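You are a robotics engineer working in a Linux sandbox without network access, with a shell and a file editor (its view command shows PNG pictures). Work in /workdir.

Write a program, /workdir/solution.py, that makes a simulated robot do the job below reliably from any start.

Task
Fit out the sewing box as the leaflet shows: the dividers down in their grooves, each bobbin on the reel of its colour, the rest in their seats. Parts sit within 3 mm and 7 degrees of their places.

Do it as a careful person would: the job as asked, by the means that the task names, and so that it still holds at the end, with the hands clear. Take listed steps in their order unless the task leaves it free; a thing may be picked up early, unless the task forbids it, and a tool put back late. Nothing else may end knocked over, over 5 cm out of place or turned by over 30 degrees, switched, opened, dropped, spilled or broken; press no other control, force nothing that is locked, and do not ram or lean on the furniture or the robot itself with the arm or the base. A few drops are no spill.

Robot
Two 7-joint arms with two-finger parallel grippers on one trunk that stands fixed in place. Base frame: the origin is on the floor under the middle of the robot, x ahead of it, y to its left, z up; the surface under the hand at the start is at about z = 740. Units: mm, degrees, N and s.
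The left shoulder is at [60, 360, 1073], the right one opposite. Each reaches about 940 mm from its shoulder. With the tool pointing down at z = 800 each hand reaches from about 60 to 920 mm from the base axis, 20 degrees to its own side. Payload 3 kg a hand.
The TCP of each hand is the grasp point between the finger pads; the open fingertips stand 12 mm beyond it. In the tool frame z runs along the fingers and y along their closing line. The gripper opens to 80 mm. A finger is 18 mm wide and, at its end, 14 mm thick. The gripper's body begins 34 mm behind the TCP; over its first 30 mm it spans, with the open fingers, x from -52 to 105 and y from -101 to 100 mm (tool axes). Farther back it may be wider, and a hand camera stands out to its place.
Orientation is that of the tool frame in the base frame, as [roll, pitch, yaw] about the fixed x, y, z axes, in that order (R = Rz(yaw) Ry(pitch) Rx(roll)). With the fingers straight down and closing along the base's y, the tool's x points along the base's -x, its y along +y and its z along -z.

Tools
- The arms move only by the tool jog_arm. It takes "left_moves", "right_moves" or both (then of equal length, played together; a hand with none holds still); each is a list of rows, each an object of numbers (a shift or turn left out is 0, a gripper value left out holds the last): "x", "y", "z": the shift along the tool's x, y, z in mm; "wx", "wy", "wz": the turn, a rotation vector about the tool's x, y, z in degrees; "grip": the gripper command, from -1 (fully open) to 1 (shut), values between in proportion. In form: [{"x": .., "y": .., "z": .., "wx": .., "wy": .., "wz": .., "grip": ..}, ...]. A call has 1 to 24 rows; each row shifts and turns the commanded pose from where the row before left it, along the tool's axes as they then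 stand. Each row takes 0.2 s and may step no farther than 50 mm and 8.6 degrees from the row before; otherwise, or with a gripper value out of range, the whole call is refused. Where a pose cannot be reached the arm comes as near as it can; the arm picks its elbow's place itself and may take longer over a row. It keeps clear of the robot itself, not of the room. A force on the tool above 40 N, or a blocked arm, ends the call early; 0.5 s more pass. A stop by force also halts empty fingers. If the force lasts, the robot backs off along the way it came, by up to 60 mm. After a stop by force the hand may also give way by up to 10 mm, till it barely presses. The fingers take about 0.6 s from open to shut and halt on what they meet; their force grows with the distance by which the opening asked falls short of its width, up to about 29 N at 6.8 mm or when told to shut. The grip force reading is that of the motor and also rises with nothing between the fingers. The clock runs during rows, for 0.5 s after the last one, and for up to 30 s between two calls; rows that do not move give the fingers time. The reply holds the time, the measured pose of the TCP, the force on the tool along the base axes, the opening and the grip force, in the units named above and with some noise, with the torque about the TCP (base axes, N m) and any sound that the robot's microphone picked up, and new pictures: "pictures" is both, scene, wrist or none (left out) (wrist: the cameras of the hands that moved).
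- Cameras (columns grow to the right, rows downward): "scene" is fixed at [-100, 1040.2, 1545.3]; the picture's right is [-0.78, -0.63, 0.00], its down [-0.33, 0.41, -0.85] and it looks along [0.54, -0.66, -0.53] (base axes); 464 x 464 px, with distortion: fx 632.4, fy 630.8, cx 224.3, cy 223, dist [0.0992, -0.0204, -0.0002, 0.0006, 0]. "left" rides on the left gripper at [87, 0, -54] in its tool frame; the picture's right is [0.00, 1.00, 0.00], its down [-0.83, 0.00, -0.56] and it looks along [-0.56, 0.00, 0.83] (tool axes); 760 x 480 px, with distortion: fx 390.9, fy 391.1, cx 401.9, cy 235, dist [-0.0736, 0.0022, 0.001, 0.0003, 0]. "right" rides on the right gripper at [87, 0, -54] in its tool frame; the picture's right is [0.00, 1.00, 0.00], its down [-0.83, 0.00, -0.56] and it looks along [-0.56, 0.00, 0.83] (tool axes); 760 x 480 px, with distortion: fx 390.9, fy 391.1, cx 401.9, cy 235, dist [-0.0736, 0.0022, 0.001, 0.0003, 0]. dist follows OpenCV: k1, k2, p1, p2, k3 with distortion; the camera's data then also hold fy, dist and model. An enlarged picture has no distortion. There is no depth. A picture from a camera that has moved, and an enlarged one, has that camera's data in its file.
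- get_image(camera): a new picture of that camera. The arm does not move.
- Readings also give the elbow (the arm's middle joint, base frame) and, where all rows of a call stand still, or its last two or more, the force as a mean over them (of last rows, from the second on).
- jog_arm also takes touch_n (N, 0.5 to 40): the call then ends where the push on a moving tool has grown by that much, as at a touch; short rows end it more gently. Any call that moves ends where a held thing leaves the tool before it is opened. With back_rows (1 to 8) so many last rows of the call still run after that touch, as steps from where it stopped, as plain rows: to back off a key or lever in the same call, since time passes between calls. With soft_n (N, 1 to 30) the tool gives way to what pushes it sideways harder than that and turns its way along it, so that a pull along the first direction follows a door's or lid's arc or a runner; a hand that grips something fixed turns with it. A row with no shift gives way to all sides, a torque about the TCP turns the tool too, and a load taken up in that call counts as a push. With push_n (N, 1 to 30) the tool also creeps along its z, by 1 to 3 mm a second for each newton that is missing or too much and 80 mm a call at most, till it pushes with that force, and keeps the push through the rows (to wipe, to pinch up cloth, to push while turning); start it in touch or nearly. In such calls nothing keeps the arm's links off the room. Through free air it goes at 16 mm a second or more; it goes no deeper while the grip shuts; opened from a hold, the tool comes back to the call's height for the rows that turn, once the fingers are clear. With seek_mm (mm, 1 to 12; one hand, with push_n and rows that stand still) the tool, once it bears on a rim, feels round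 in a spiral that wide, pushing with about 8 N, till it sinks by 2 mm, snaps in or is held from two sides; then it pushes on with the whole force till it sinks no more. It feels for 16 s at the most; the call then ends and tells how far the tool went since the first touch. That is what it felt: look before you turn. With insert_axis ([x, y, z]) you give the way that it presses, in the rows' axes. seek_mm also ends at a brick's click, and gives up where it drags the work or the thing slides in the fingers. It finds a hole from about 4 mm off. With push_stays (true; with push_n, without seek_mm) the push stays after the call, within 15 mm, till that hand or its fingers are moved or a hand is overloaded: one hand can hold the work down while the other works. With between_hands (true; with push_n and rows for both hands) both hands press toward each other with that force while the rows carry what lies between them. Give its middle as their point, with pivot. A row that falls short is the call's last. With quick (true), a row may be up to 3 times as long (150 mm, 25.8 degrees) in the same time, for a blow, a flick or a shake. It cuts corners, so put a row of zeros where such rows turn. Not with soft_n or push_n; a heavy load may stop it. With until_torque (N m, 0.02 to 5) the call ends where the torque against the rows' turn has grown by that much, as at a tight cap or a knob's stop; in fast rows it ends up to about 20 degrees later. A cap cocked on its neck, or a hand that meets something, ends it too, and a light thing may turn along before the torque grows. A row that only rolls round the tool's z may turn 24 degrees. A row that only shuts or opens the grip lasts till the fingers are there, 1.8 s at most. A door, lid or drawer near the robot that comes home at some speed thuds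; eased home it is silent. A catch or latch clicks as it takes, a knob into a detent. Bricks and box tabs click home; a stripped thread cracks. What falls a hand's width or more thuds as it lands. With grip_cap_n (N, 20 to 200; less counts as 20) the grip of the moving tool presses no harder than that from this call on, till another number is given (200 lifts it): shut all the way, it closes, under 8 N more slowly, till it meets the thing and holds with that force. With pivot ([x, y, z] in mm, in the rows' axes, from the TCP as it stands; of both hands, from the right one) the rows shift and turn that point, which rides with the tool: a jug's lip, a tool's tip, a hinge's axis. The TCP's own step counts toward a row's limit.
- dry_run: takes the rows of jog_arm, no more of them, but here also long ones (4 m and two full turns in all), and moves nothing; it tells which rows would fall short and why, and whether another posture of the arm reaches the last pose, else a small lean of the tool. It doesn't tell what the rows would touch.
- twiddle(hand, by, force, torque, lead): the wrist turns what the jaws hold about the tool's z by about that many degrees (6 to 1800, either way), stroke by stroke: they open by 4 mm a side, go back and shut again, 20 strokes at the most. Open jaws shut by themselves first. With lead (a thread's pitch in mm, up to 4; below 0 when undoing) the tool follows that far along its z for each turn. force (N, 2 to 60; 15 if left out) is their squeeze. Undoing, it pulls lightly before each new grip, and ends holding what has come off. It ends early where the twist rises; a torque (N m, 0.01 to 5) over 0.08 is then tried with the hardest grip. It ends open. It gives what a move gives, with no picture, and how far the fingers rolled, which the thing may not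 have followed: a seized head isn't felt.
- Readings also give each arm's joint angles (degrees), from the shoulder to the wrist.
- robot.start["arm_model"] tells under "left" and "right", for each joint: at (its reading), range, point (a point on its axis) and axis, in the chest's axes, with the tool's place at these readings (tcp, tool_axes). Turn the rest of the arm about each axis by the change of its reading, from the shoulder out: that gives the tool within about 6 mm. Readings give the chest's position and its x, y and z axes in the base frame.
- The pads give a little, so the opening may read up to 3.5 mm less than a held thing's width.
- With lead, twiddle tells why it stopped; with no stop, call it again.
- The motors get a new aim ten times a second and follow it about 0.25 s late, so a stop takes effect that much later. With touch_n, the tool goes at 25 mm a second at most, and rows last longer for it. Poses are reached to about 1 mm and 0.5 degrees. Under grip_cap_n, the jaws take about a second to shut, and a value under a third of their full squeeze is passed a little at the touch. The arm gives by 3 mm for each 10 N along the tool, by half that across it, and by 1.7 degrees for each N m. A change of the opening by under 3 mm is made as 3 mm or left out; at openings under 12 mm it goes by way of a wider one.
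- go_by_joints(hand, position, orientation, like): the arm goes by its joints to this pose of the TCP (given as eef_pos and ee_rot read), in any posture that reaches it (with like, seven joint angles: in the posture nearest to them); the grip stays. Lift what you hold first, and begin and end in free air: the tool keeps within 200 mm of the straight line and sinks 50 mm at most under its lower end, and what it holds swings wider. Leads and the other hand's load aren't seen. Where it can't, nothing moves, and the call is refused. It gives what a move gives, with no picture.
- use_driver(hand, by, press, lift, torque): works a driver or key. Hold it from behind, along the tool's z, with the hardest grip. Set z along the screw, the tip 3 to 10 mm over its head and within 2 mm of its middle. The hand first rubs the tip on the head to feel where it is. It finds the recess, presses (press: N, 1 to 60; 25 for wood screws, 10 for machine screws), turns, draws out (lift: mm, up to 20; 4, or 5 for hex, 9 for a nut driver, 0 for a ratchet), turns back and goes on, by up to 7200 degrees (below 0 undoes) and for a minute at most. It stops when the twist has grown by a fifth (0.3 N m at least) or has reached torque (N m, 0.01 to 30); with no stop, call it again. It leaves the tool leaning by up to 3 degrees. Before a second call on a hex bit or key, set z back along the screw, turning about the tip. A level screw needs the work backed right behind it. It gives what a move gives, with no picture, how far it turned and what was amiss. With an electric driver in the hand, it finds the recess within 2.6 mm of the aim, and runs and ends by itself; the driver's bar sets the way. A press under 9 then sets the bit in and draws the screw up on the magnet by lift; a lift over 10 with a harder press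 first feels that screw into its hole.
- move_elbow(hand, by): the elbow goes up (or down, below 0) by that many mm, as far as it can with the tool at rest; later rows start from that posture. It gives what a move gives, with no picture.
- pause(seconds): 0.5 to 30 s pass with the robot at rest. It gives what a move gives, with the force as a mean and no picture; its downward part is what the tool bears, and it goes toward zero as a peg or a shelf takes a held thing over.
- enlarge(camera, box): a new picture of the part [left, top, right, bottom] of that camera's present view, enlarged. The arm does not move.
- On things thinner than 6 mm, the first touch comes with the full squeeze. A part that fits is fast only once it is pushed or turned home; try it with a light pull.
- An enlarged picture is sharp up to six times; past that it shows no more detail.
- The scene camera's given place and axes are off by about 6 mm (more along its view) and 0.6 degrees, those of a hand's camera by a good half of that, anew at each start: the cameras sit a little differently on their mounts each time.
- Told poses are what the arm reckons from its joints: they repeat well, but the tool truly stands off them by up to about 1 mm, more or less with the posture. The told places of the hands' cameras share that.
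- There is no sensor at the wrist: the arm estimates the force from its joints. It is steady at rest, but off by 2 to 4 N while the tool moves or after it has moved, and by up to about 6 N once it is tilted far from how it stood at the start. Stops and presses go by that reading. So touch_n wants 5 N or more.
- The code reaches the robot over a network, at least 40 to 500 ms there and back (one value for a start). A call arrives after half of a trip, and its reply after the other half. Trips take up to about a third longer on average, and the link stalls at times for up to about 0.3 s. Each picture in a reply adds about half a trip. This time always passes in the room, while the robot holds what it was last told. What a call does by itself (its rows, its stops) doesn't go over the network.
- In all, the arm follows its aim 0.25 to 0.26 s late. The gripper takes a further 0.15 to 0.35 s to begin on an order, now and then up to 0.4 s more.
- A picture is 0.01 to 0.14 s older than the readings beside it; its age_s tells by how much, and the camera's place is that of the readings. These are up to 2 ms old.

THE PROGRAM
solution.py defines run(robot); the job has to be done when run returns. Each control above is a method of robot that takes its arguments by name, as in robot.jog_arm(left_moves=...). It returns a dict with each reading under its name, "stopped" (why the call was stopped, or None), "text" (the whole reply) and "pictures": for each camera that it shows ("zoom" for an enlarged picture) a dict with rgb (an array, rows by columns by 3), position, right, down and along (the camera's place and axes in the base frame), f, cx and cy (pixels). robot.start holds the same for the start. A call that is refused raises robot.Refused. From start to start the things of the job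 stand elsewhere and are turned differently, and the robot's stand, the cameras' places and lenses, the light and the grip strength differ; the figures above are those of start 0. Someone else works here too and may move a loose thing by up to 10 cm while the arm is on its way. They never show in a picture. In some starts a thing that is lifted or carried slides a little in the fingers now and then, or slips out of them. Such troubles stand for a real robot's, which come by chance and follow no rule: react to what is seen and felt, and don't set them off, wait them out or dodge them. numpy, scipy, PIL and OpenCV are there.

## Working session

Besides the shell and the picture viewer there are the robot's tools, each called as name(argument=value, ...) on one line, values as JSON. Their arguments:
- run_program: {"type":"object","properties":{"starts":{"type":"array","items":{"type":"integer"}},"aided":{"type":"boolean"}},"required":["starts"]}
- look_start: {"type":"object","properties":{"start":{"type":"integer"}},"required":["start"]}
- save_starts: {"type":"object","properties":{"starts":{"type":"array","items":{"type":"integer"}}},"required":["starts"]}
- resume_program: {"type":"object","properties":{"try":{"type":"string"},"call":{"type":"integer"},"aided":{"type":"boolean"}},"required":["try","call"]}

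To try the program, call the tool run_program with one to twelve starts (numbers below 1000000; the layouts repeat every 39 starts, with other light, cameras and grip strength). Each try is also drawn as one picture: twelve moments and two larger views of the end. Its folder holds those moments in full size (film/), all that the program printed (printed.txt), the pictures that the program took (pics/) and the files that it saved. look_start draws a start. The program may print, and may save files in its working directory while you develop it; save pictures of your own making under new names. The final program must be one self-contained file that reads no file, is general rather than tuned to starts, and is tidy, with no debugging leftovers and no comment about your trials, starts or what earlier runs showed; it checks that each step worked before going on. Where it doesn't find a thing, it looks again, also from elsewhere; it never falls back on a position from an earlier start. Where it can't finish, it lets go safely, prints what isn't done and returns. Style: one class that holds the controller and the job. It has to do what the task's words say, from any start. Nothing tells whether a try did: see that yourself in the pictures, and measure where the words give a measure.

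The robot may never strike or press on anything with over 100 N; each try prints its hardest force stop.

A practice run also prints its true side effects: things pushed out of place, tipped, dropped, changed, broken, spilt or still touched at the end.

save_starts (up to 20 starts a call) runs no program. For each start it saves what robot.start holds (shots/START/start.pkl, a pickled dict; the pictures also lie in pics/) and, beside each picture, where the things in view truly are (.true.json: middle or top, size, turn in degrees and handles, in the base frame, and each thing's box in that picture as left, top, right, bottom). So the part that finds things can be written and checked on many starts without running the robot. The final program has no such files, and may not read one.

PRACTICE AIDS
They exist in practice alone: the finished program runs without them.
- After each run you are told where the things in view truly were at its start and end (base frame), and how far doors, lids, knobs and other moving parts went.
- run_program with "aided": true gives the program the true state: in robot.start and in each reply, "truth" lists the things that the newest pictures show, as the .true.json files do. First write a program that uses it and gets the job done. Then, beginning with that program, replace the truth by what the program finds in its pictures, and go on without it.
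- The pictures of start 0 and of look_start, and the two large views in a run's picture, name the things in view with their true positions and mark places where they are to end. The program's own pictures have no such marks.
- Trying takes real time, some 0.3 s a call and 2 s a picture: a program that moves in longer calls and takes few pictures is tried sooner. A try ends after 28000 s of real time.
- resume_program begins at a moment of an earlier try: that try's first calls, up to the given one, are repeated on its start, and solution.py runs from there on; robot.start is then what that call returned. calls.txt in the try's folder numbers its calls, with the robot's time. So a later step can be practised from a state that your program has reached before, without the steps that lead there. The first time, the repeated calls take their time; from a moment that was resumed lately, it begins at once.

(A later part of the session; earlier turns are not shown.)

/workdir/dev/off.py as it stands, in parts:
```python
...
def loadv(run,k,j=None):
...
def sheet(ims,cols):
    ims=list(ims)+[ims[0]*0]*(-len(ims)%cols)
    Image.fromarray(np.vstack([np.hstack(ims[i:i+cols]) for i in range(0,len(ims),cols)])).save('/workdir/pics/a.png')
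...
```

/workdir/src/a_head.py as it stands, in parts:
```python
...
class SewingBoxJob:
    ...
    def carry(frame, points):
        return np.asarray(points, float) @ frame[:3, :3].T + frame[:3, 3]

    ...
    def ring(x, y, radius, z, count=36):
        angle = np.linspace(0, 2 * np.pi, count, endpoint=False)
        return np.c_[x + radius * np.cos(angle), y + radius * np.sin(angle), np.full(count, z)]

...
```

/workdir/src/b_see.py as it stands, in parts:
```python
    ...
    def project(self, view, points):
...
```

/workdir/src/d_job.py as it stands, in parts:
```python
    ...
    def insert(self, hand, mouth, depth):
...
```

```bash
cd /workdir && cat src/c_move.py src/d_job.py
```

```text
    # ---------------------------------------------------------------- moving

    def measured(self, hand):
        """The hand's pose as read, with its yaw counted on from the aim."""
        tool = Rotation.from_euler("xyz", self.read[hand + "_ee_rot"], degrees=True).as_matrix()
        angles = Rotation.from_matrix(tool @ DOWN).as_euler("ZYX", degrees=True)
        angles[0] += 360 * round((self.aim[hand][3] - angles[0]) / 360)
        return np.r_[self.read[hand + "_eef_pos"], angles]

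    @staticmethod
    def raised(pose, by):
        return pose + np.r_[0, 0, by, 0, 0, 0]

    @staticmethod
    def between(start, end, pace=45):
        """The poses after the start on a straight way to the end, one for each row."""
        change = end - start
        count = max(np.linalg.norm(change[:3]) / pace, np.abs(change[3:]).sum() / 8.4)
        return list(np.linspace(start, end, int(count) + 2)[1:])

    def jog(self, hand, poses, opening=None, look=False, pressing=False, **options):
        """Run through the poses. Returns whether the hand got to the last one."""
        holding = self.held is not None
        while poses:
            batch, poses = poses[:24], poses[24:]
            rows = []
            for start, end in zip([self.aim[hand]] + batch, batch):
                step = np.linalg.inv(self.tool(start)) @ self.tool(end)
                turn = Rotation.from_matrix(step[:3, :3]).as_rotvec(degrees=True)
                rows.append(dict(zip(("x", "y", "z", "wx", "wy", "wz"), np.r_[step[:3, 3], turn].tolist())))
            if opening is not None:
                rows[0]["grip"] = float(np.clip(1 - opening / 40, -1, 1))
            if look and not poses:
                options["pictures"] = "wrist"
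            self.read.update(self.robot.jog_arm(**{hand + "_moves": rows}, **options))
            self.aim[hand] = batch[-1]
            error = self.measured(hand) - self.aim[hand]
            arrived = not self.read["stopped"] and np.abs(error).max() < (8 if pressing else 3)
            self.aim[hand] = self.aim[hand] + error * (1 if not arrived else 0 if pressing else 0.25)
            if holding and self.read[hand + "_width"] < max(self.held.part.width - 9, 0.6):
                self.held = None
                raise RuntimeError("it slipped out of the fingers")
            if not arrived:
                return False
        return True

    def go(self, hand, *stations, **options):
        """Go through free air in straight lines from station to station."""
        for _ in range(3):
            poses = [self.aim[hand]]
            for station in stations:
                poses += self.between(poses[-1], station) + [station]
            if self.jog(hand, poses[1:], **options):
                return
            if self.read["stopped"]:
                break
            stations = stations[-1:]
        raise RuntimeError(f"the {hand} hand did not get through: {self.read['stopped'] or 'out of reach'}")

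    def travel(self, hand, goal, **options):
        """Rise, cross over everything and come down at the goal; the other hand waits aside."""
        other = "left" if hand == "right" else "right"
        if np.abs(self.aim[other] - PARK[other]).max() > 20 and np.any(goal != PARK[hand]):
            self.travel(other, np.array(PARK[other], float))
        start = self.aim[hand]
        stations = []
        if np.linalg.norm((goal - start)[:2]) > 15 or np.abs(goal - start)[3:].max() > 6:
            hanging = 12 if self.held is None else self.held.part.hold + 3
            obstacles = self.obstacles(self.held and self.held.part)
            for z in TABLE + PIN_TOP + hanging + np.arange(12, 300, 20):
                stations = [self.raised(pose, max(z - pose[2], 0)) for pose in (start, goal)]
                if all(self.clearance(pose, 80, obstacles) > 12 for pose in self.between(*stations, 20)):
                    break
        self.go(hand, *stations, goal, **options)

    def look(self, hand, pose, **options):
        self.travel(hand, pose, look=True, **options)
        return self.make_view(hand, self.read["pictures"][hand])

    def look_at(self, hand, target, distance, slant=25, turn=0):
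        """A view of the target from the shoulder's side, more slanted where the reach is short."""
        yaw = self.heading(target - SHOULDER[hand]) + turn
        mount = self.mount[hand]
        ahead = np.degrees(np.arccos(mount[2, 2]))
        for slant, back in product((slant, slant + 10, slant + 20), range(0, 100, 25)):
            pose = self.view_pose(hand, target, distance, yaw, ahead - slant, back)
            if self.in_reach(hand, pose):
                break
        while not self.in_reach(hand, pose):
            back += 25
            pose = self.view_pose(hand, target, distance, yaw, ahead - slant, back)
        obstacles = self.obstacles()
        while self.clearance(pose, 80, obstacles) < 25 and pose[2] < TABLE + 400:
            pose = self.raised(pose, 20)
        return self.look(hand, pose, opening=80)

    def view_pose(self, hand, target, distance, yaw, pitch, back):
        pose = np.array([0, 0, 0, yaw, pitch, 0], float)
        pose[:3] = target - self.carry(self.tool(pose) @ self.mount[hand], UP * distance)
        inward = (SHOULDER[hand] - pose[:3]) * [1, 1, 0]
        pose[:3] += back * inward / np.linalg.norm(inward)
        return pose

    def grip(self, hand, opening):
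        self.jog(hand, [self.aim[hand]], opening=opening, pressing=True)
        return self.read[hand + "_width"]

    # ---------------------------------------------------------------- planning

    def in_reach(self, hand, pose, spare=0):
        """Whether the wrist's centre is near enough to the shoulder."""
        along = self.tool(pose)[:3, 2]
        wrist = pose[:3] - 207 * along - SHOULDER[hand]
        across = wrist - along * (wrist @ along)
        return np.linalg.norm(wrist - 88 * across / np.linalg.norm(across)) < LONGEST_STRETCH - spare

    def yaws(self, hand, point, first=0, step=5):
        """The yaws in steps from the first that the wrist can turn to at the point."""
        low, high = self.heading(point - SHOULDER[hand]) + TWIST[hand]
        return first + step * np.arange(np.ceil((low - first) / step), (high - first) / step)

    def obstacles(self, without=None, near=None):
        """Points on the tops of all that the hand has to keep clear of."""
        clouds = [self.clutter]
        clouds += [self.carry(part.frame, part.hull) for part in self.parts
                   if part.frame is not None and part is not without]
        if self.box is not None:
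            fittings = [self.ring(x, y, radius, top) for x, y, radius, top in HOLDERS.values()]
            fittings += [self.ring(x, PIN_Y, PIN_RADIUS, PIN_TOP, 6) for x in PIN_X.values()]
            for half in (BOX_OUTER, BOX_INNER):
                corners = np.c_[np.array([(1, 1), (-1, 1), (-1, -1), (1, -1)]) * half, np.full(4, BOX_TOP)]
                fittings += map(np.linspace, corners, np.roll(corners, 1, 0), (40, 70, 40, 70))
            clouds.append(self.carry(self.box, np.vstack(fittings)))
        cloud = np.vstack(clouds)
        return cloud if near is None else cloud[np.linalg.norm(cloud[:, :2] - near[:2], axis=1) < 220]

    def clearance(self, pose, opening, obstacles):
        """The least gap between the hand and the obstacles or the table; below 0 they overlap."""
        tool = self.tool(pose)
        x, y, z = ((obstacles - pose[:3]) @ tool[:3, :3]).T
        blocks = np.vstack([HAND_BLOCKS, np.add(FINGER_BLOCKS, [0, 0, opening / 2, opening / 2, 0])])
        x0, x1, y0, y1, bottom = blocks.T[..., None]
        out = np.array([np.maximum(x0 - x, x - x1), np.maximum(np.where(y0, y0, -y1) - abs(y), abs(y) - y1), z - bottom])
        gaps = np.linalg.norm(np.maximum(out, 0), axis=0) + np.minimum(out.max(axis=0), 0)
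        rise = tool[2, :3]
        lowest = pose[2] + np.minimum(x0 * rise[0], x1 * rise[0]) - y1 * abs(rise[1]) + bottom * rise[2]
        return min(gaps.min(initial=99), 3 * (lowest.min() - TABLE))

    def pose_for(self, hand, part, grasp, target, yaw):
        """The pose that brings the part, lying in the tool as the grasp says, to the target."""
        if part.round:
            axis = DOWN @ grasp[:3, 2]
            angles = np.r_[yaw, np.degrees([-np.arcsin(axis[0]), np.arctan2(axis[1], axis[2])])]
        else:
            options = [Rotation.from_matrix((target @ self.frame(0, (flip, 0, 0)) @ np.linalg.inv(grasp))[:3, :3] @ DOWN)
                       .as_euler("ZYX", degrees=True) for flip in (0, 180)]
            angles = min(options, key=lambda angles: abs((angles[0] - yaw + 180) % 360 - 180))
            angles[0] += 360 * round((yaw - angles[0]) / 360)
        return np.r_[target[:3, 3] - self.carry(self.tool(np.r_[0, 0, 0, angles]), grasp[:3, 3]), angles]

    def plan(self, hand, part, grasp, target, opening, enough, step=5):
        """The best pose in reach for the part at the target, and its clearance."""
        obstacles = self.obstacles(part, near=target[:3, 3])
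        outward = self.heading(target[:3, 3] - SHOULDER[hand])
        best = (-np.inf, -np.inf, None)
        for yaw in self.yaws(hand, target[:3, 3], self.heading(target[:, 0]), step if part.round else 180):
            pose = self.pose_for(hand, part, grasp, target, yaw)
            if self.in_reach(hand, pose) and self.in_reach(hand, self.raised(pose, 90)):
                gap = self.clearance(pose, opening, obstacles)
                merit = min(gap, enough) - abs(yaw - outward) / 200
                if merit > best[0]:
                    best = (merit, gap, pose)
        return best[1:]

    def plan_grasp(self, part):
        """The hand, pose and grasp for the part: upright if it can be, and by a hand that can
        also seat it if there is one."""
        seat = self.box @ part.seat
        offset = 15 if not part.round and part.seat[0, 3] else 0
        best = (-np.inf, None)
        for pitch, hand in product((0, 10, 20, 28, 35) if part.round else (0,), SHOULDER):
            lift = max(part.hold, 2.5 + 12 * np.cos(np.radians(pitch)) + 9 * np.sin(np.radians(pitch)))
            grasp = np.linalg.inv(self.tool(np.array([-offset, 0, lift, 0, pitch, 0])))
            gap, pose = self.plan(hand, part, grasp, part.frame, part.width + 14, 7, 10)
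            if min(gap, 5) - pitch / 10 > best[0]:
                direct = self.plan(hand, part, grasp, seat, part.width + 5, 4, 10)[0] > 2
                merit = min(gap, 5) - pitch / 10 - 1.5 * (not direct)
                if merit > best[0] and gap > 0:
                    best = (merit, (hand, pose, grasp))
        if best[1] is None:
            raise RuntimeError("no hand can get at it")
        return best[1]

    def plan_rest(self, hand, part, grasp):
        """A bare spot near the part where the hand can set it down for an upright grasp."""
        cells = self.map_cells(TABLE)[::8, ::8][self.room[::8, ::8] > 45]
        obstacles = self.obstacles(part)
        cost = np.linalg.norm(cells - self.aim[hand][:3], axis=1) + 0.5 * np.linalg.norm(cells - self.box[:3, 3], axis=1)
        for cell in cells[np.argsort(cost)]:
            if self.in_reach("left", np.r_[cell + 15 * UP, 0, 0, 0], 30) and \
                    np.linalg.norm(obstacles[:, :2] - cell[:2], axis=1).min() > 50:
                gap, pose = self.plan(hand, part, grasp, self.frame(cell), part.width + 10, 8, 10)
                if gap > 3:
                    return self.frame(cell), pose
        raise RuntimeError("there is no room to set it down")

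    # ---------------------------------------------------------------- looking around

    def overview(self, shift=0):
        spots = {"left": ((540, 150, 20), (560, 450, 20), (780, 450, 30), (780, 150, 30)),
                 "right": ((540, -280, 20), (540, -40, 20), (780, -40, 30), (780, -280, 30))}
        views = []
        for hand in spots:
            for x, y, slant in spots[hand]:
                target = np.array([x - shift, y + shift, TABLE])
                views.append(self.look(hand, self.view_pose(hand, target, 420, 0, 34 - slant, 0), opening=80))
        return views

    def survey(self):
        """Find the box, learn from it how the cameras sit, and then find all parts."""
        for shift in (0, 50, -50):
            views = self.overview(shift)
            self.box = self.find_box(views)
            if self.box is not None:
                break
        else:
            raise RuntimeError("the box was not found")
        self.map_table(views)
        for hand, turns in (("right", (-50, 50, 0)), ("left", (0, 85, -90))):
            close = [self.look_at(hand, self.box[:3, 3], 310, 30, turn) for turn in turns]
            self.box, _ = self.align(close, self.box_edges, self.box, (10, 10, 0.3, 0, 0, 3), (12, 8, 5, 3, 2), calibrate=True)
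        self.map_table(views)
        self.search(self.parts, views)

    def search(self, parts, views):
        self.find_dividers([part for part in parts if not part.round], views)
        for part in parts:
            if part.round:
                score, frame = self.find_round(part, views)
                part.frame = frame if score > 0.45 else None

    def find_again(self, part, attempt):
        """Look round the part's last place, and then over the whole table."""
        if part.frame is not None:
            spot = part.frame[:3, 3]
            hand = min(SHOULDER, key=lambda hand: np.linalg.norm(SHOULDER[hand] - spot))
            self.search([part], [self.look_at(hand, spot, 340, 20, turn) for turn in (-25, 25)])
        if part.frame is None:
            self.search([other for other in self.parts if not other.done], self.overview(20 * (attempt % 3)))
        if part.frame is None:
            raise RuntimeError("it was not found")

    def pinpoint(self, part, view):
        """The part's frame from a close view, or None if it is not where it was."""
        frame = part.frame
        if part.round:
            score, frame = self.climb(part, frame, [view], (3, 3, 0, 0, 0, 0))
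            if score < 0.45:
                return None
            return self.align([view], self.part_edges(part), frame, (2, 2, 0, 0, 0, 0), (4, 2))[0]
        frame, met = self.align([view], self.part_edges(part), frame, (5, 3, 0, 0, 0, 2), (12, 8, 4, 2), frame[:3, :3])
        return frame if met > 0.6 else None

    def check_box(self, view):
        frame, met = self.align([view], self.box_edges, self.box, (1, 1, 0, 0, 0, 0.3), (8, 4, 2))
        if met < 0.3:
            raise RuntimeError("the box is not where it was")
        self.box = frame

    def check_held(self, view):
        """Measure how the held part lies in the tool."""
        part, axes = self.held.part, view.tool[:3, :3]
        frame = view.tool @ self.held.grasp
        if part.round:
            frame = self.align([view], self.part_edges(part), frame, (1, 0.5, 0.5, 0.3, 0.5, 0), (6, 4, 2), axes)[0]
        else:
            frame = self.align([view], self.part_edges(part), frame, (2, 1, 0.05, 0, 0.02, 0.5), (9, 6, 4, 2), axes)[0]
        self.held.grasp = np.linalg.inv(view.tool) @ frame

    # ---------------------------------------------------------------- handling

    def pick(self, part):
        """Take the part after a close look. Returns the hand, or None if the part has moved."""
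        for _ in range(3):
            hand, pose, grasp = self.plan_grasp(part)
            opening = part.width + 14
            if part.round:
                view = self.look(hand, self.raised(pose, max(60, part.hold + 15)), opening=opening)
            else:
                view = self.look(hand, np.r_[self.carry(self.tool(pose), (part.length / 2 - 60, 0, -120)), pose[3:]], opening=60)
            frame = self.pinpoint(part, view)
            if frame is None:
                return None
            moved, part.frame = np.linalg.norm(frame - part.frame), frame
            if moved < 4:
                break
        pose = self.pose_for(hand, part, grasp, part.frame, pose[3])
        above = self.raised(pose, 45)
        self.go(hand, above, opening=opening)
        if not self.jog(hand, self.between(self.aim[hand], pose, 5) + [pose], touch_n=8):
            raise RuntimeError("the fingers met something on the way down")
        width = self.grip(hand, 0)
        if not max(part.width - 7, 0.6) < width < part.width + 3:
            raise RuntimeError("the fingers did not get hold of it")
        grasp = np.linalg.inv(self.tool(self.measured(hand))) @ part.frame
        grasp[1, 3] = 0
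        self.held = SimpleNamespace(part=part, grasp=grasp)
        self.go(hand, above)
        return hand

    def release(self, hand, frame):
        part, self.held = self.held.part, None
        part.frame = frame
        self.grip(hand, max(self.read[hand + "_width"] + 7, 12))
        self.go(hand, self.raised(self.aim[hand], 60))

    def held_frame(self, hand):
        return self.tool(self.measured(hand)) @ self.held.grasp

    def set_aside(self, hand):
        part = self.held.part
        spot, pose = self.plan_rest(hand, part, self.held.grasp)
        self.check_held(self.look(hand, self.raised(pose, 25)))
        pose = self.pose_for(hand, part, self.held.grasp, spot, pose[3])
        self.jog(hand, self.between(self.aim[hand], pose, 2.5), touch_n=7)
        self.release(hand, spot)

    def line_up(self, hand, pose, tolerance):
        """Go to the pose, and try again until the arm comes to rest near enough to it."""
        lever = 0 if self.held.part.round else self.held.part.length / 2
        self.go(hand, pose)
        for _ in range(6):
            error = self.measured(hand) - pose
            if np.linalg.norm(error[:2]) + lever * abs(np.radians(error[3])) < tolerance:
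                break
            self.go(hand, self.raised(pose, 4), pose)
        return self.aim[hand]

    def seat(self, hand):
        """Bring the held part to its seat and let go. Returns False if this hand cannot."""
        part = self.held.part
        depth = part.entry - part.seat[2, 3]
        for attempt in range(4):
            gap, pose = self.plan(hand, part, self.held.grasp, self.box @ part.seat, part.width + 5, 4)
            if gap < 1:
                return False
            view = self.look(hand, self.raised(pose, depth + (14 if part.round else 45)))
            self.check_held(view)
            self.check_box(view)
            pose = self.pose_for(hand, part, self.held.grasp, self.box @ part.seat, pose[3])
            mouth = self.line_up(hand, self.raised(pose, depth + 3), 0.8)
            if self.insert(hand, mouth, depth + 3):
                self.release(hand, self.box @ part.seat)
                return True
        return False

    def insert(self, hand, mouth, depth):
        entered, home = self.raised(mouth, -min(9, depth - 1)), self.raised(mouth, -depth)
        if self.held.part.round:
            self.jog(hand, self.between(mouth, entered, 1.5) + self.between(entered, self.raised(home, 3), 5)
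                     + self.between(self.raised(home, 3), home, 1.5), touch_n=7)
        else:
            self.work_in(hand, mouth, home)
        return self.held_frame(hand)[2, 3] < (self.box @ self.held.part.seat)[2, 3] + 1.5

    def work_in(self, hand, mouth, home):
        """Lower a divider with a small circling motion, so that each end finds its groove."""
        along, across = self.tool(mouth)[:3, :2].T
        poses = [self.raised(mouth, -2)]
        for row, size in enumerate([0.6] * 4 + [1] * 12 + [0.5] * 3):
            angle = np.radians(60 * row)
            shift = size * (1.2 * np.sin(angle) * across + 0.6 * np.cos(angle) * along)
            poses.append(self.raised(mouth, -3 - 0.25 * row) + np.r_[shift, 0, 0, 0])
        self.jog(hand, poses + [self.raised(mouth, -8)], pressing=True)
        self.jog(hand, self.between(self.aim[hand], home, 2), touch_n=8)

    # ---------------------------------------------------------------- the job

    def fit(self, part):
        lost = part.frame is None
        for attempt in range(8):
            hand = None
            try:
                if lost:
                    self.find_again(part, attempt)
                hand = self.pick(part)
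                lost = hand is None
                if hand:
                    if self.seat(hand):
                        return True
                    self.set_aside(hand)
            except RuntimeError as trouble:
                print(f"{part.name}: {trouble}")
                lost = True
                self.back_off()
        return False

    def back_off(self):
        for hand in SHOULDER:
            if self.aim[hand][2] < TABLE + 140:
                if self.held is None:
                    self.grip(hand, self.read[hand + "_width"] + 8)
                self.jog(hand, self.between(self.aim[hand], self.raised(self.aim[hand], 70), 20))

    def run(self):
        self.survey()
        for part in self.parts:
            part.done = self.fit(part)
            if not part.done:
                print("not done:", part.name)
                break
        for hand in SHOULDER:
            self.travel(hand, np.array(PARK[hand], float))


def run(robot):
    SewingBoxJob(robot).run()
```

```bash
cd /workdir && cat dev/build.py dev/debug.py dev/off.py dev/m.py dev/t7.py; ls runs; ls runs/012* | head -50
```

```text
import sys,glob
s=''.join(open(f).read() for f in sorted(glob.glob('/workdir/src/*.py')))
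if 'final' not in sys.argv:
    s+=open('/workdir/dev/debug.py').read().replace('#HOOK',''.join(open(a).read() for a in sys.argv[1:]))
compile(s,'s','exec');open('/workdir/solution.py','w').write(s);print(len(s.split('\n')),'lines')


# ======================= debug wrapper (not part of the final program)
import pickle, time, traceback
np.set_printoptions(precision=2, suppress=True, linewidth=200)
class Rec:
    def __init__(s, r): s.r=r; s.start=r.start; s.Refused=r.Refused; s.n=0; s.job=None; s.t=0
    def __getattr__(s, name):
        def call(**k):
            o=getattr(s.r,name)(**k); s.n+=1; s.t=o.get('time',s.t)
            h='left' if 'left_moves' in k or k.get('hand')=='left' else 'right'
            opt={a:b for a,b in k.items() if not a.endswith('moves') and a!='pictures'}
            if h+'_width' in o:
                extra=[l for l in o['text'].split('\n') if not l.startswith(('left','right','time','chest','stopped'))]
                stop=(o['stopped'] or '').replace('the force on the tool changed by as much as was asked; the commanded pose now lies on the row\'s line, as far along as the tool got','touch').replace('stopped in ','')
                log.write(f"#{s.n} t{s.t} {h[0]} n{len(k.get(h+'_moves',[]))} {opt or ''} p{o[h+'_eef_pos']} r{o[h+'_ee_rot']} F{o[h+'_force']} T{o[h+'_wrist_torque']} w{o[h+'_width']} {stop} {extra or ''}\n")
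                if extra or stop and not stop.endswith('touch'): say('  !',stop,extra)
            if o.get('pictures') or 'truth' in o: s.truth=o.get('truth')
            return o
        return call
log=open('log.txt','w',buffering=1)
def say(*a):
    print(f'#{R.n}',*a); print('   ',*a,file=log)
def six(f): return np.r_[f[:3,3],Rotation.from_matrix(f[:3,:3]).as_rotvec(degrees=True)]
def dif(a,b,ax=np.eye(3)): return np.r_[ax.T@(b-a)[:3,3],ax.T@Rotation.from_matrix(b[:3,:3]@a[:3,:3].T).as_rotvec(degrees=True)]
def state(j): return dict(aim=j.aim,mount=j.mount,told_mount=j.told_mount,table_colour=j.table_colour,box=j.box,held=j.held and (j.held.part.name,j.held.grasp),parts={p.name:(p.frame,p.done) for p in j.parts})
def wrap(name,fn):
    if hasattr(SewingBoxJob,name):
        old=getattr(SewingBoxJob,name); setattr(SewingBoxJob,name,lambda j,*a,**k:fn(old,j,*a,**k))
def w_view(old,j,hand,pic):
    pickle.dump((hand,{**pic,'rgb':cv2.imencode('.png',pic['rgb'])[1]},{k:v for k,v in j.read.items() if k not in('pictures','arm_model')},state(j)),open(f'v{R.n:03d}.pkl','wb'))
    return old(j,hand,pic)
wrap('make_view',w_view)
def w_align(old,j,views,e,f,spread,reaches,axes=np.eye(3),**k):
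    o=old(j,views,e,f,spread,reaches,axes,**k); print(f'      align {sys._getframe(2).f_code.co_name}',dif(f,o[0],axes),round(o[1],2),file=log); return o
import sys
wrap('align',w_align)
def w_plan(old,j,p):
    o=old(j,p); print('      plan',p.name,o[0],o[1],file=log); return o
wrap('plan_grasp',w_plan)
def w_fit(old,j,p,*a):
    pickle.dump((state(j),j.table,j.room,j.clutter),open(f's{R.n:03d}.pkl','wb'))
    print('=====',p.name,R.n,file=log); t=R.t; o=old(j,p,*a); o or say(p.name,o,round(R.t-t),'s'); return o
wrap('fit',w_fit)
def w_say(n):
    def f(old,j,*a,**k): say(n); return old(j,*a,**k)
    wrap(n,f)
for n in('set_aside','find_again'): w_say(n)
def w_ins(old,j,h,*a):
    s=j.box@j.held.part.seat; b=j.box[:3,:3]; e0=dif(s,j.held_frame(h),b); o=old(j,h,*a)
    print('      insert',o,'from',e0,'to',dif(s,j.held_frame(h),b),file=log)
    if not o: say('insert failed')
    return o
wrap('insert',w_ins)
def w_survey(old,j):
    if RESUME:
        st,j.table,j.room,j.clutter=pickle.loads(RESUME); restore(j,st); return
    old(j); say('survey',six(j.box),[p.name for p in j.parts if p.frame is None])
def restore(j,st):
    for k in('aim','mount','told_mount','table_colour','box'): setattr(j,k,st[k])
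    for p in j.parts: p.frame,p.done=st['parts'][p.name]
wrap('survey',w_survey)
RESUME=None
#HOOK
def run(robot):
    global R
    R=Rec(robot); t=time.time()
    try: SewingBoxJob(R).run()
    except Exception: traceback.print_exc(file=sys.stdout)
    say('end',R.t,'cpu',round(time.process_time()))
import sys,glob,pickle,time,numpy as np,cv2
np.set_printoptions(precision=2,suppress=True,linewidth=200)
src=''.join(open(f).read() for f in sorted(glob.glob('/workdir/src/*.py')))
S={};exec(compile(src,'core','exec'),S);globals().update({k:v for k,v in S.items() if not k.startswith('__')})
allt=pickle.load(open('/workdir/allt.pkl','rb'))
def job(s):
    return SewingBoxJob(SimpleNamespace(start=pickle.load(open(f'/workdir/shots/{s%39}/start.pkl','rb'))))
def view8(j,s,k):
    h,p,r=pickle.load(open(f'/workdir/runs/008_start{s}/p{k:02d}.pkl','rb'));j.read.update(r);return j.make_view(h,p)
PAL=np.array([(90,120,150),(220,220,210),(200,160,100),(90,50,30),(230,30,30),(240,120,190),(110,40,200),(40,160,255),(0,190,170),(40,170,40),(250,230,0)],np.uint8)
from PIL import Image, ImageDraw
def loadv(run,k,j=None):
    h,p,r,st=pickle.load(open(f'/workdir/runs/{run}/v{k:03d}.pkl','rb'));p['rgb']=cv2.imdecode(p['rgb'],1)
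    if j is None:
        j=job(0)
        for a in('aim','mount','told_mount','table_colour','box'): setattr(j,a,st[a])
        for q in j.parts: q.frame,q.done=st['parts'][q.name]
        j.P={q.name:q for q in j.parts}
        if st['held']: j.held=SimpleNamespace(part=j.P[st['held'][0]],grasp=st['held'][1])
        ss=sorted(glob.glob(f'/workdir/runs/{run}/s*.pkl'))
        ss=[s for s in ss if 'solution' not in s]
        if ss: _,j.table,j.room,j.clutter=pickle.load(open(ss[0],'rb'))
    j.read.update(r);v=j.make_view(h,p);v.rgb=p['rgb'];return j,v
def over(j,v,pts,size=500,centre=None,half=None,extra=()):
    """crop round the points, with them drawn"""
    u=j.project(v,pts)[j.visible(v,pts)]
    c=(u.min(0)+u.max(0))/2 if centre is None else np.array(centre,float);half=half or (u.max(0)-u.min(0)).max()/2+15
    k=size/2/half;A=np.array([[-k,0,size/2+k*c[0]],[0,-k,size/2+k*c[1]]]);im=cv2.warpAffine(v.rgb,A,(size,size),flags=cv2.INTER_CUBIC)
    for P,col in((pts,(255,255,0)),*extra):
        for q in j.project(v,P)[j.visible(v,P)]@A[:,:2].T+A[:,2]: cv2.circle(im,(int(q[0]*16),int(q[1]*16)),20,col,-1,cv2.LINE_AA,4)
    return im
def sheet(ims,cols):
    ims=list(ims)+[ims[0]*0]*(-len(ims)%cols)
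    Image.fromarray(np.vstack([np.hstack(ims[i:i+cols]) for i in range(0,len(ims),cols)])).save('/workdir/pics/a.png')
def epts(j,p,v,f): return j.carry(f,j.part_edges(p)(v,f,j.carry(np.linalg.inv(f),j.camera(v)[:3,3]))[:,:3])
def dif(a,b,ax=np.eye(3)): return np.r_[ax.T@(b-a)[:3,3],ax.T@Rotation.from_matrix(b[:3,:3]@a[:3,:3].T).as_rotvec(degrees=True)]
import sys,pickle,cv2,numpy as np
from PIL import Image, ImageDraw
d='/workdir/runs/'+sys.argv[1];cols=int(sys.argv[2]);w=int(sys.argv[3]);ks=sys.argv[4:];h=w*480//760
im=Image.new('RGB',(w*cols,h*((len(ks)+cols-1)//cols)))
for i,k in enumerate(ks):
    a=Image.fromarray(cv2.imdecode(pickle.load(open(f'{d}/v{int(k):03d}.pkl','rb'))[1]['rgb'],1)).rotate(180).resize((w,h),Image.LANCZOS)
    ImageDraw.Draw(a).text((3,3),k,fill=(255,255,0));im.paste(a,(w*(i%cols),h*(i//cols)))
im.save('/workdir/pics/a.png')
import sys;sys.path.insert(0,'/workdir/dev')
from off import *
o=[]
for run,k in(('012_start1',179),('012_start1',182),('012_start1',202),('012_start0',180)):
    try: j,v=loadv(run,k)
    except Exception as e: print(e);continue
    j.check_held(v);j.check_box(v);p=j.held.part;f=v.tool@j.held.grasp
    be=j.carry(j.box,j.box_edges(v,j.box,j.carry(np.linalg.inv(j.box),j.camera(v)[:3,3]))[:,:3])
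    r=[(j.carry(j.box,j.ring(20,40,11.7,28)),(255,0,0)),(be,(0,255,255))]
    o.append(over(j,v,epts(j,p,v,f),640,extra=r));o.append(over(j,v,epts(j,p,v,f),640,(380,240),380,extra=r))
sheet(o[::2]+o[1::2],len(o)//2)
002_start1
004_start0
005_start0
006_start0
007_start0
008_start0
008_start10
008_start14
008_start20
008_start24
008_start25
008_start26
008_start27
008_start29
008_start32
008_start4
008_start9
009_start0
010_start0
011_start0
012_start0
012_start1
runs/012_start0:
calls.txt
film
film.png
log.txt
pics
printed.txt
s018.pkl
s032.pkl
s044.pkl
s057.pkl
s067.pkl
s077.pkl
s087.pkl
s097.pkl
s108.pkl
s118.pkl
s129.pkl
s142.pkl
s152.pkl
s163.pkl
s174.pkl
s185.pkl
s195.pkl
solution.py
v002.pkl
v003.pkl
v004.pkl
v005.pkl
v007.pkl
v008.pkl
v009.pkl
v010.pkl
v011.pkl
v012.pkl
v013.pkl
v015.pkl
v016.pkl
v018.pkl
v019.pkl
v024.pkl
v033.pkl
v038.pkl
v045.pkl
v050.pkl
v058.pkl
v063.pkl
v068.pkl
v073.pkl
v078.pkl
```

```bash
cd /workdir && sed -n '/def sample/,/def edge_normals/p' src/b_see.py; grep -n -A30 "===== needle" runs/012_start1/log.txt | cut -c1-220 | head -50; grep -n -A22 "===== needle" runs/012_start0/log.txt | cut -c1-220
```

```text
    def sample(image, pixels):
        index = np.clip(np.rint(pixels).astype(int), 0, np.array(image.shape[1::-1]) - 1)
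        return image[index[..., 1], index[..., 0]]

    def top_view(self, views, z, colours):
        """A map of the level z: in what share of the views each cell shows one of the colours."""
        cells = self.map_cells(z)
        hits, looks = np.zeros((2, *cells.shape[:2]), np.float32)
        for view in views:
            seen = self.visible(view, cells)
            labels = self.sample(view.labels, self.project(view, cells))
            hits += seen & np.isin(labels, [LABEL[colour] for colour in colours])
            looks += seen
        return hits / np.maximum(looks, 1)

    @staticmethod
    def map_cells(z):
        x, y = np.meshgrid(*map(np.arange, MAP_LOW, MAP_HIGH, (MAP_STEP,) * 2), indexing="ij")
        return np.stack([x, y, np.full_like(x, z)], -1)

    def footprint(self, frame, half):
        return np.all(np.abs(self.carry(np.linalg.inv(frame), self.map_cells(TABLE))[..., :2]) < half, axis=-1)

    def best_match(self, layers, z):
        """The level frame whose patches score best. A layer is (map, weight, patches), and a
        patch is the band between two rectangles about the origin, given by their half sizes."""
        span = np.arange(-66, 67) * MAP_STEP
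        best = (-np.inf, None)
        for yaw in np.arange(0, 180, 1.5):
            own = np.abs(np.stack(np.meshgrid(span, span, indexing="ij"), -1) @ self.frame(0, (yaw, 0, 0))[:2, :2])
            score = 0
            for image, patches in layers:
                kernel = 0
                for weight, outer, inner in patches:
                    patch = np.all(own < outer, -1) & ~np.all(own < inner, -1)
                    kernel = kernel + weight * patch / patch.sum()
                score = score + cv2.filter2D(image, -1, kernel, borderType=cv2.BORDER_CONSTANT)
            cell = np.unravel_index(np.argmax(score), score.shape)
            if score[cell] > best[0]:
                best = (score[cell], self.frame(np.r_[MAP_LOW + np.array(cell) * MAP_STEP, z], (yaw, 0, 0)))
        return best

    # ---------------------------------------------------------------- fitting edges

    @staticmethod
    def line(start, end, contrast, spacing=7):
        """Edge points as rows of place, direction and the change of colour across the edge."""
        start, end = np.array(start, float), np.array(end, float)
        length = np.linalg.norm(end - start)
        share = np.linspace(0, 1, max(int(length / spacing), 5) + 2)[1:-1, None]
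        rest = np.tile(np.r_[(end - start) / length, contrast], (len(share), 1))
        return np.c_[start + share * (end - start), rest]

    def edge_normals(self, view, points, directions):
264:===== needle tube 173
265-      plan needle tube left [545.16 -53.62 793.   -40.    -0.     0.  ]
266-#174 t415.7 l n12  p[545.6, -53.1, 861.4] r[-179.9, 0.1, 140.2] F[-1.6, 0.0, 0.5] T[-0.05, -0.33, -0.02] w32.2  
267-      align pinpoint [-0.35  0.53  0.    0.    0.    0.  ] 0.75
268-#175 t416.9 l n2  p[544.4, -52.1, 838.2] r[-179.9, 0.1, 140.2] F[-1.5, -0.3, -0.2] T[-0.23, -0.25, 0.07] w32.2  
269-#176 t419.7 l n11 {'touch_n': 8} p[544.6, -51.9, 793.6] r[-179.9, 0.2, 140.2] F[-0.2, 1.2, 1.5] T[-0.32, -0.22, 0.11] w32.2  
270-#177 t420.9 l n1  p[544.7, -51.9, 793.6] r[-179.9, 0.1, 140.2] F[-0.4, 1.1, 1.6] T[-0.32, -0.23, 0.11] w17.1  
271-#178 t421.9 l n2  p[544.4, -52.4, 838.2] r[-179.9, -0.1, 140.1] F[-1.2, 0.1, 0.2] T[-0.17, -0.45, -0.01] w17.1  
272-#179 t424.6 l n10  p[438.6, 132.9, 835.9] r[-180.0, 0.0, 150.3] F[-1.4, -0.2, 0.6] T[-0.24, -0.42, 0.08] w17.1  
273-      align check_held [-0.65 -0.41 -0.13  0.11 -0.13  0.  ] 0.69
274-      align check_box [ 0.56 -0.55  0.    0.    0.   -0.07] 0.61
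275-#180 t425.7 l n2  p[439.3, 132.6, 824.4] r[-180.0, 0.1, 150.3] F[-0.9, 1.0, 2.0] T[-0.05, -0.38, 0.1] w17.1  
276-#181 t427.1 l n12 {'touch_n': 7} p[439.3, 132.7, 821.3] r[-180.0, 0.0, 150.3] F[-1.0, 0.9, 1.8] T[-0.09, -0.14, 0.14] w17.1 row 4 (left hand): touch 
277-      insert False from [  -0.18   -0.25   18.97   -0.16    0.04 -125.06] to [  -0.02   -0.29   15.87   -0.04    0.01 -125.06]
278-    insert failed
279-#182 t428.2 l n2  p[439.1, 132.5, 835.7] r[-180.0, 0.0, 150.3] F[-0.9, 0.4, -1.4] T[-0.06, -0.37, -0.06] w17.1  
280-      align check_held [-0.11 -0.07  0.03  0.22 -0.19 -0.  ] 0.75
281-      align check_box [ 0.15 -0.17  0.    0.    0.    0.01] 0.59
282-#183 t429.3 l n2  p[439.1, 132.5, 824.5] r[179.9, -0.4, 150.3] F[-1.3, -0.4, 1.8] T[-0.16, -0.27, 0.1] w17.1  
283-#184 t430.8 l n12 {'touch_n': 7} p[439.7, 132.1, 821.5] r[179.9, -0.4, 150.2] F[-1.2, 0.0, 1.8] T[-0.09, -0.29, 0.12] w17.1 row 4 (left hand): touch 
284-      insert False from [   0.48    0.02   19.05    0.25    0.1  -125.07] to [  -0.23   -0.12   16.05    0.25    0.1  -125.17]
285-    insert failed
286-#185 t431.8 l n2  p[438.8, 131.9, 835.6] r[179.9, -0.4, 150.2] F[-0.4, -0.5, -1.1] T[0.07, -0.34, 0.09] w17.1  
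287-      align check_held [ 0.11  0.05 -0.05  0.18 -0.07 -0.  ] 0.81
288-      align check_box [ 0.07  0.    0.    0.    0.   -0.01] 0.6
289-#186 t432.9 l n2  p[438.9, 132.0, 824.3] r[179.4, -0.2, 150.2] F[-0.4, -0.4, 1.5] T[-0.07, -0.04, -0.02] w17.1  
290-#187 t434.4 l n12 {'touch_n': 7} p[439.3, 131.6, 821.4] r[179.4, -0.3, 150.3] F[-0.5, -0.2, 1.6] T[-0.19, -0.26, 0.01] w17.1 row 4 (left hand): touch 
291-      insert False from [   0.37    0.05   18.9    -0.16   -0.21 -125.16] to [  -0.11    0.08   16.     -0.04   -0.24 -125.06]
292-    insert failed
293-#188 t435.4 l n2  p[439.7, 132.4, 835.4] r[179.7, -0.2, 149.9] F[-0.9, -0.7, 0.2] T[-0.01, -0.3, 0.08] w17.1  
294-      align check_held [ 0.11 -0.05 -0.11  0.05 -0.06  0.  ] 0.85
263:===== needle tube 174
264-      plan needle tube left [742.98  37.96 793.   -30.    -0.     0.  ]
265-#175 t420.1 r n19  p[399.2, -419.6, 1050.6] r[-179.8, 0.0, 179.9] F[0.3, -1.6, 1.6] T[0.29, 0.03, -0.24] w25.7  
266-#176 t424.8 l n19  p[743.4, 38.2, 860.7] r[180.0, 0.1, 150.1] F[2.7, 1.2, -0.9] T[-0.22, 0.28, -0.1] w31.7  
267-      align pinpoint [-1.23  0.58  0.    0.    0.    0.  ] 0.82
268-#177 t426.1 l n2  p[742.0, 38.7, 838.0] r[180.0, 0.1, 150.1] F[2.3, 1.4, 0.9] T[-0.35, 0.27, 0.08] w31.7  
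269-#178 t428.9 l n11 {'touch_n': 8} p[741.7, 38.7, 792.8] r[180.0, 0.1, 150.1] F[-0.8, 0.4, -0.6] T[-0.04, -0.04, 0.03] w31.7  
270-#179 t430.1 l n1  p[741.7, 38.7, 792.9] r[180.0, 0.1, 150.1] F[-0.6, 0.3, -0.6] T[-0.04, -0.02, 0.05] w16.8  
271-#180 t431.4 l n3  p[741.5, 38.5, 838.0] r[180.0, 0.1, 150.1] F[0.6, -0.2, -1.7] T[-0.1, -0.05, 0.01] w16.8  
272-#181 t434.5 l n12  p[510.5, 214.9, 834.4] r[180.0, 0.0, 159.8] F[2.8, -0.5, -1.5] T[-0.05, 0.2, 0.04] w16.8  
273-      align check_held [-0.61 -0.19  0.31  0.06 -0.34 -0.  ] 0.69
274-      align check_box [0.1  0.14 0.   0.   0.   0.14] 0.63
275-#182 t435.6 l n2  p[510.4, 215.0, 823.9] r[179.7, -0.3, 159.8] F[2.0, -1.2, 0.0] T[0.05, 0.2, 0.06] w16.8  
276-#183 t438.6 l n12 {'touch_n': 7} p[510.7, 215.0, 805.5] r[179.7, -0.3, 159.9] F[1.8, 2.0, 0.3] T[-0.22, 0.12, 0.12] w16.8  
277-      insert True from [ 0.18 -0.25 18.87  0.25  0.03 44.77] to [ 0.43 -0.08  0.47  0.25  0.03 44.87]
278-#184 t440.2 l n1  p[510.7, 215.0, 805.5] r[179.7, -0.3, 159.8] F[1.7, 1.9, 0.3] T[-0.2, 0.11, 0.13] w23.8  
279-#185 t441.4 l n3  p[510.5, 215.8, 865.1] r[179.7, -0.3, 159.9] F[2.4, 0.0, -1.2] T[-0.09, 0.29, -0.15] w23.8  
280-===== pincushion 185
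281-      plan pincushion left [588.86 -12.18 774.   -40.    -0.     0.  ]
282-#186 t445.2 l n11  p[589.0, -12.2, 834.4] r[-179.8, 0.0, 140.0] F[2.5, 0.5, -2.0] T[-0.17, 0.21, -0.13] w67.3  
283-      align pinpoint [-1.48  0.73  0.    0.    0.    0.  ] 0.65
284-#187 t446.4 l n2  p[587.6, -11.8, 819.3] r[-179.8, 0.0, 140.0] F[2.8, -0.9, -0.8] T[0.07, 0.19, 0.21] w67.3  
285-#188 t449.2 l n11 {'touch_n': 8} p[587.4, -12.0, 774.4] r[-179.8, 0.0, 140.0] F[0.2, -1.1, 0.7] T[-0.01, 0.0, 0.08] w67.3  
```

```bash
cd /workdir && sed -n '/#7[0-9] /,/#8[5] /p' runs/012_start1/log.txt | cut -c1-200 | head -40; ls runs/012_start1/v*.pkl | tr '\n' ' ' | sed 's/runs\/012_start1\///g' | cut -c1-900
```

```text
#70 t192.5 l n1  p[591.7, -44.8, 777.7] r[-179.9, 0.0, 140.2] F[0.2, -0.1, 1.1] T[-0.15, -0.24, 0.16] w26.3  
#71 t193.5 l n2  p[590.9, -44.2, 822.1] r[-179.9, 0.0, 140.2] F[-0.3, -0.6, -0.5] T[-0.04, -0.16, 0.12] w26.3  
#72 t195.9 l n9  p[502.4, 71.0, 860.2] r[179.9, -0.2, 145.0] F[0.0, -0.1, -0.3] T[-0.01, -0.27, 0.06] w26.3  
      align check_held [ 0.39  0.05 -0.12  0.02 -0.11 -0.  ] 0.93
      align check_box [ 0.07 -0.72  0.    0.    0.    0.02] 0.78
#73 t197.1 l n2  p[503.0, 70.1, 848.8] r[179.9, -0.2, 145.0] F[-1.3, 0.0, 0.4] T[-0.09, -0.14, -0.06] w26.3  
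#74 t201.7 l n20 {'touch_n': 7} p[502.5, 69.7, 789.9] r[179.9, -0.2, 145.0] F[-0.7, 0.8, 1.3] T[-0.04, -0.18, 0.08] w26.3  
      insert True from [   0.05   -0.81   59.26    0.05   -0.25 -130.36] to [   0.12   -0.17    0.36    0.05   -0.25 -130.36]
#75 t202.9 l n1  p[502.5, 69.7, 790.0] r[179.9, -0.2, 145.0] F[-0.2, 0.8, 1.6] T[-0.07, -0.18, 0.09] w33.3  
#76 t204.1 l n3  p[502.5, 69.7, 849.2] r[179.9, -0.2, 145.1] F[-1.4, -0.3, -0.8] T[0.11, -0.18, 0.15] w33.3  
===== green reel 76
      plan green reel right [ 563.24 -276.09  777.     10.     -0.      0.  ]
#77 t208.2 l n17  p[399.3, 521.1, 1048.1] r[-179.9, -0.2, -179.9] F[0.0, -1.1, -0.6] T[-0.01, -0.25, -0.02] w33.3  
#78 t211.4 r n12  p[562.6, -275.6, 836.6] r[-180.0, -0.1, -170.1] F[-1.1, -1.4, 4.7] T[0.09, -0.22, -0.08] w41.2  
    find_again
#79 t214.6 r n10  p[522.9, -263.2, 984.9] r[-179.8, -14.7, 164.5] F[-2.6, 0.9, 0.6] T[-0.25, -0.33, -0.25] w80.1  
#80 t217.5 r n11  p[527.4, -297.4, 984.9] r[-179.9, -14.6, -145.5] F[-1.5, -0.2, 2.5] T[-0.16, -0.14, 0.03] w80.1  
      plan green reel left [ 591.47 -204.84  777.      0.     -0.      0.  ]
#81 t220.6 r n11  p[399.8, -419.8, 1049.5] r[179.8, -0.2, 179.9] F[-1.5, -0.5, 1.0] T[-0.03, -0.23, 0.06] w80.1  
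#82 t226.3 l n23  p[591.3, -205.0, 838.2] r[-179.9, -0.2, -179.9] F[-1.3, 1.0, 0.3] T[-0.27, -0.32, 0.06] w41.2  
      align pinpoint [-0.55 -0.33  0.    0.    0.    0.  ] 0.92
#83 t227.4 l n2  p[590.0, -205.3, 823.0] r[-179.9, -0.2, -179.9] F[-0.2, -0.4, 1.3] T[-0.1, -0.14, -0.06] w41.2  
#84 t230.2 l n11 {'touch_n': 8} p[590.0, -205.8, 778.5] r[-179.9, -0.2, -179.8] F[-0.7, -0.8, 2.7] T[-0.05, -0.31, 0.07] w41.2  
#85 t231.2 l n1  p[590.1, -205.8, 778.7] r[-179.9, -0.2, -179.8] F[-0.7, -1.0, 2.4] T[0.04, -0.23, 0.18] w26.0  
v002.pkl v003.pkl v004.pkl v005.pkl v007.pkl v008.pkl v009.pkl v010.pkl v011.pkl v012.pkl v013.pkl v015.pkl v016.pkl v018.pkl v019.pkl v024.pkl v032.pkl v037.pkl v043.pkl v048.pkl v056.pkl v061.pkl v067.pkl v072.pkl v078.pkl v079.pkl v080.pkl v082.pkl v087.pkl v092.pkl v097.pkl v102.pkl v107.pkl v112.pkl v117.pkl v122.pkl v127.pkl v132.pkl v137.pkl v142.pkl v147.pkl v153.pkl v158.pkl v163.pkl v169.pkl v174.pkl v179.pkl v182.pkl v185.pkl v188.pkl v192.pkl v196.pkl v201.pkl v205.pkl v208.pkl v211.pkl v214.pkl v218.pkl v223.pkl v226.pkl v229.pkl v232.pkl v235.pkl v239.pkl v244.pkl v247.pkl v250.pkl v253.pkl v256.pkl v260.pkl v265.pkl v268.pkl v272.pkl v275.pkl v278.pkl v282.pkl v287.pkl v290.pkl v294.pkl v299.pkl v302.pkl v306.pkl v311.pkl v314.pkl v318.pkl v322.pkl v325.pkl v329.pkl v334.pkl v337.pkl v340.pkl v343.pkl v346.pkl 
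```

```bash
cd /workdir && cat > dev/t8.py <<'E'
import sys;sys.path.insert(0,'/workdir/dev')
from off import *
# rectified views of a seat at level z in box frame
cx,cy,z,half=map(float,sys.argv[1:5]); radii=[float(a) for a in sys.argv[5].split(',')]
o=[]
for spec in sys.argv[6:]:
    run,k=spec.split(':');j,v=loadv('012_start'+run,int(k))
    if int(k)<20:
        j2,_=loadv('012_start'+run,19);j.mount=j2.mount;j.box=j2.box
    n=300;g=np.linspace(-half,half,n)
    P=np.stack([*np.meshgrid(cx+g,cy-g),np.full((n,n),z)],-1)
    u=j.project(v,j.carry(j.box,P)).astype(np.float32)
    im=cv2.remap(v.rgb,u,None,cv2.INTER_CUBIC);im=np.clip(im*(230/np.percentile(im,99)),0,255).astype(np.uint8)
    for r in radii:
        for q in j.ring(0,0,r,0,24): cv2.circle(im,(int((n/2-.5+q[0]*n/2/half)*16),int((n/2-.5+q[1]*n/2/half)*16)),20,(0,255,255),-1,cv2.LINE_AA,4)
    cv2.putText(im,spec,(3,14),0,.5,(255,0,0));o.append(im)
sheet(o,5)
E
python3 dev/t8.py 20 40 28 22 8.5,11.7 0:11 0:13 0:15 0:16 0:18 1:11 1:13 1:15 1:16 1:18 1:61 1:72 1:87 1:97 1:179
```

```text
/workdir/dev/t8.py:13: RuntimeWarning: divide by zero encountered in scalar divide
  im=cv2.remap(v.rgb,u,None,cv2.INTER_CUBIC);im=np.clip(im*(230/np.percentile(im,99)),0,255).astype(np.uint8)
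/workdir/dev/t8.py:13: RuntimeWarning: invalid value encountered in multiply
  im=cv2.remap(v.rgb,u,None,cv2.INTER_CUBIC);im=np.clip(im*(230/np.percentile(im,99)),0,255).astype(np.uint8)
/workdir/dev/t8.py:13: RuntimeWarning: invalid value encountered in cast
  im=cv2.remap(v.rgb,u,None,cv2.INTER_CUBIC);im=np.clip(im*(230/np.percentile(im,99)),0,255).astype(np.uint8)
```

View /workdir/pics/a.png

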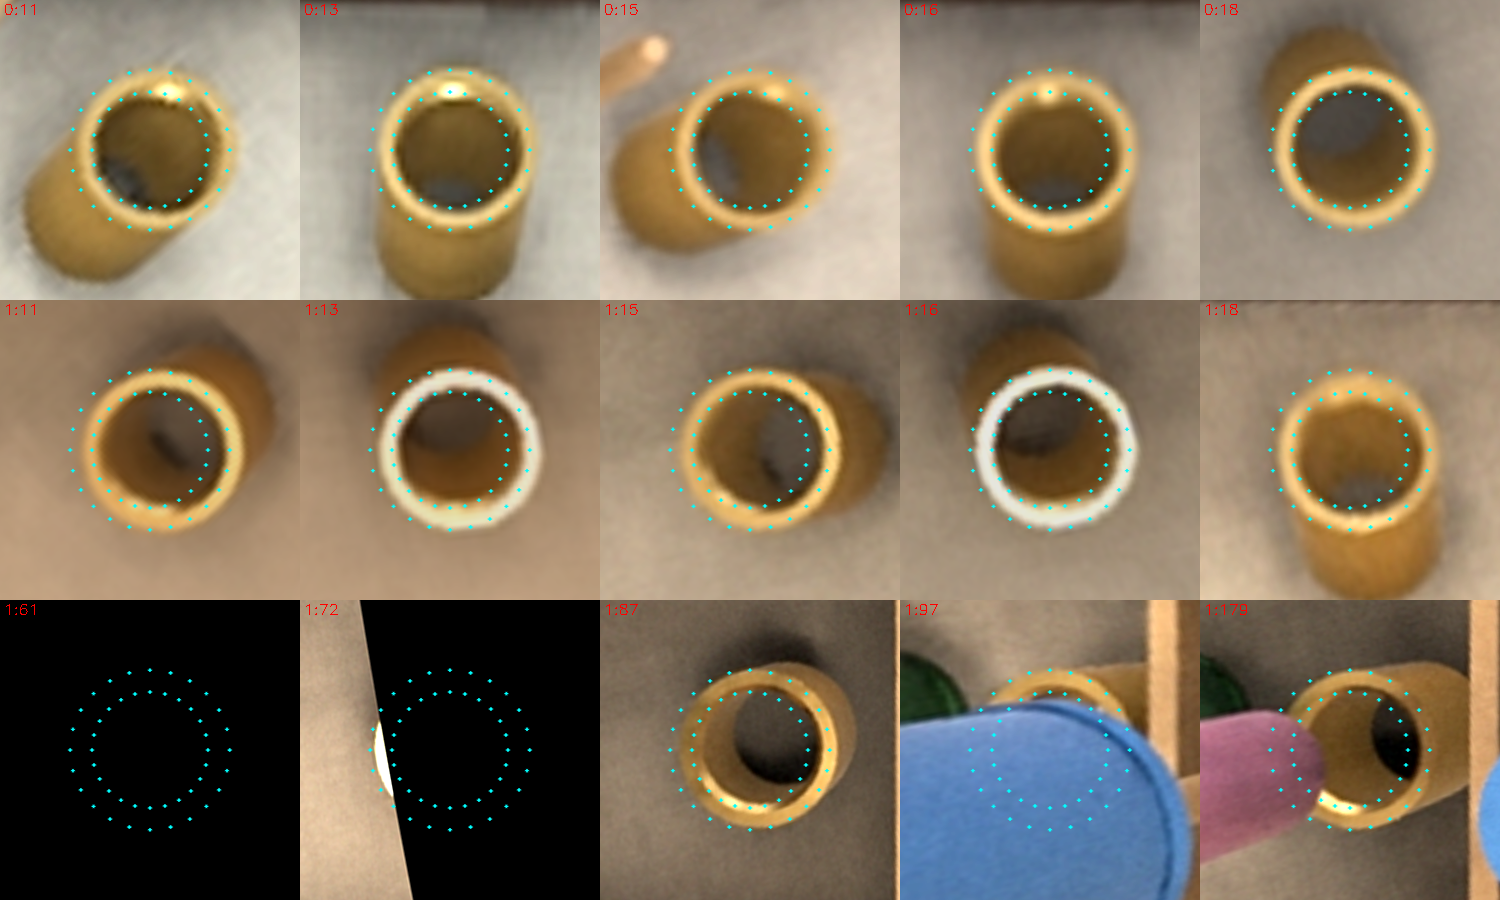

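```bash
cd /workdir && sed -i 's/^sheet(o,5)/sheet(o,int(__import__("os").environ.get("C",5)))/; s/n=300;/n=240;/' dev/t8.py && for a in "88 -39 28 16 4,6.5" "0 -39 18 36 26,29" "-88 -39 18 32 23,26" "21.2 40 28 16 9.2,11.7"; do C=6 python3 dev/t8.py $a 0:13 0:15 0:18 1:13 1:15 1:18; cp pics/a.png "pics/r_${a%% *}.png"; done; python3 -c "
from PIL import Image;import numpy as np
Image.fromarray(np.vstack([np.array(Image.open(f'pics/r_{k}.png')) for k in ('88','0','-88','21.2')])).save('pics/a.png')"
```

```text
(no output)
```

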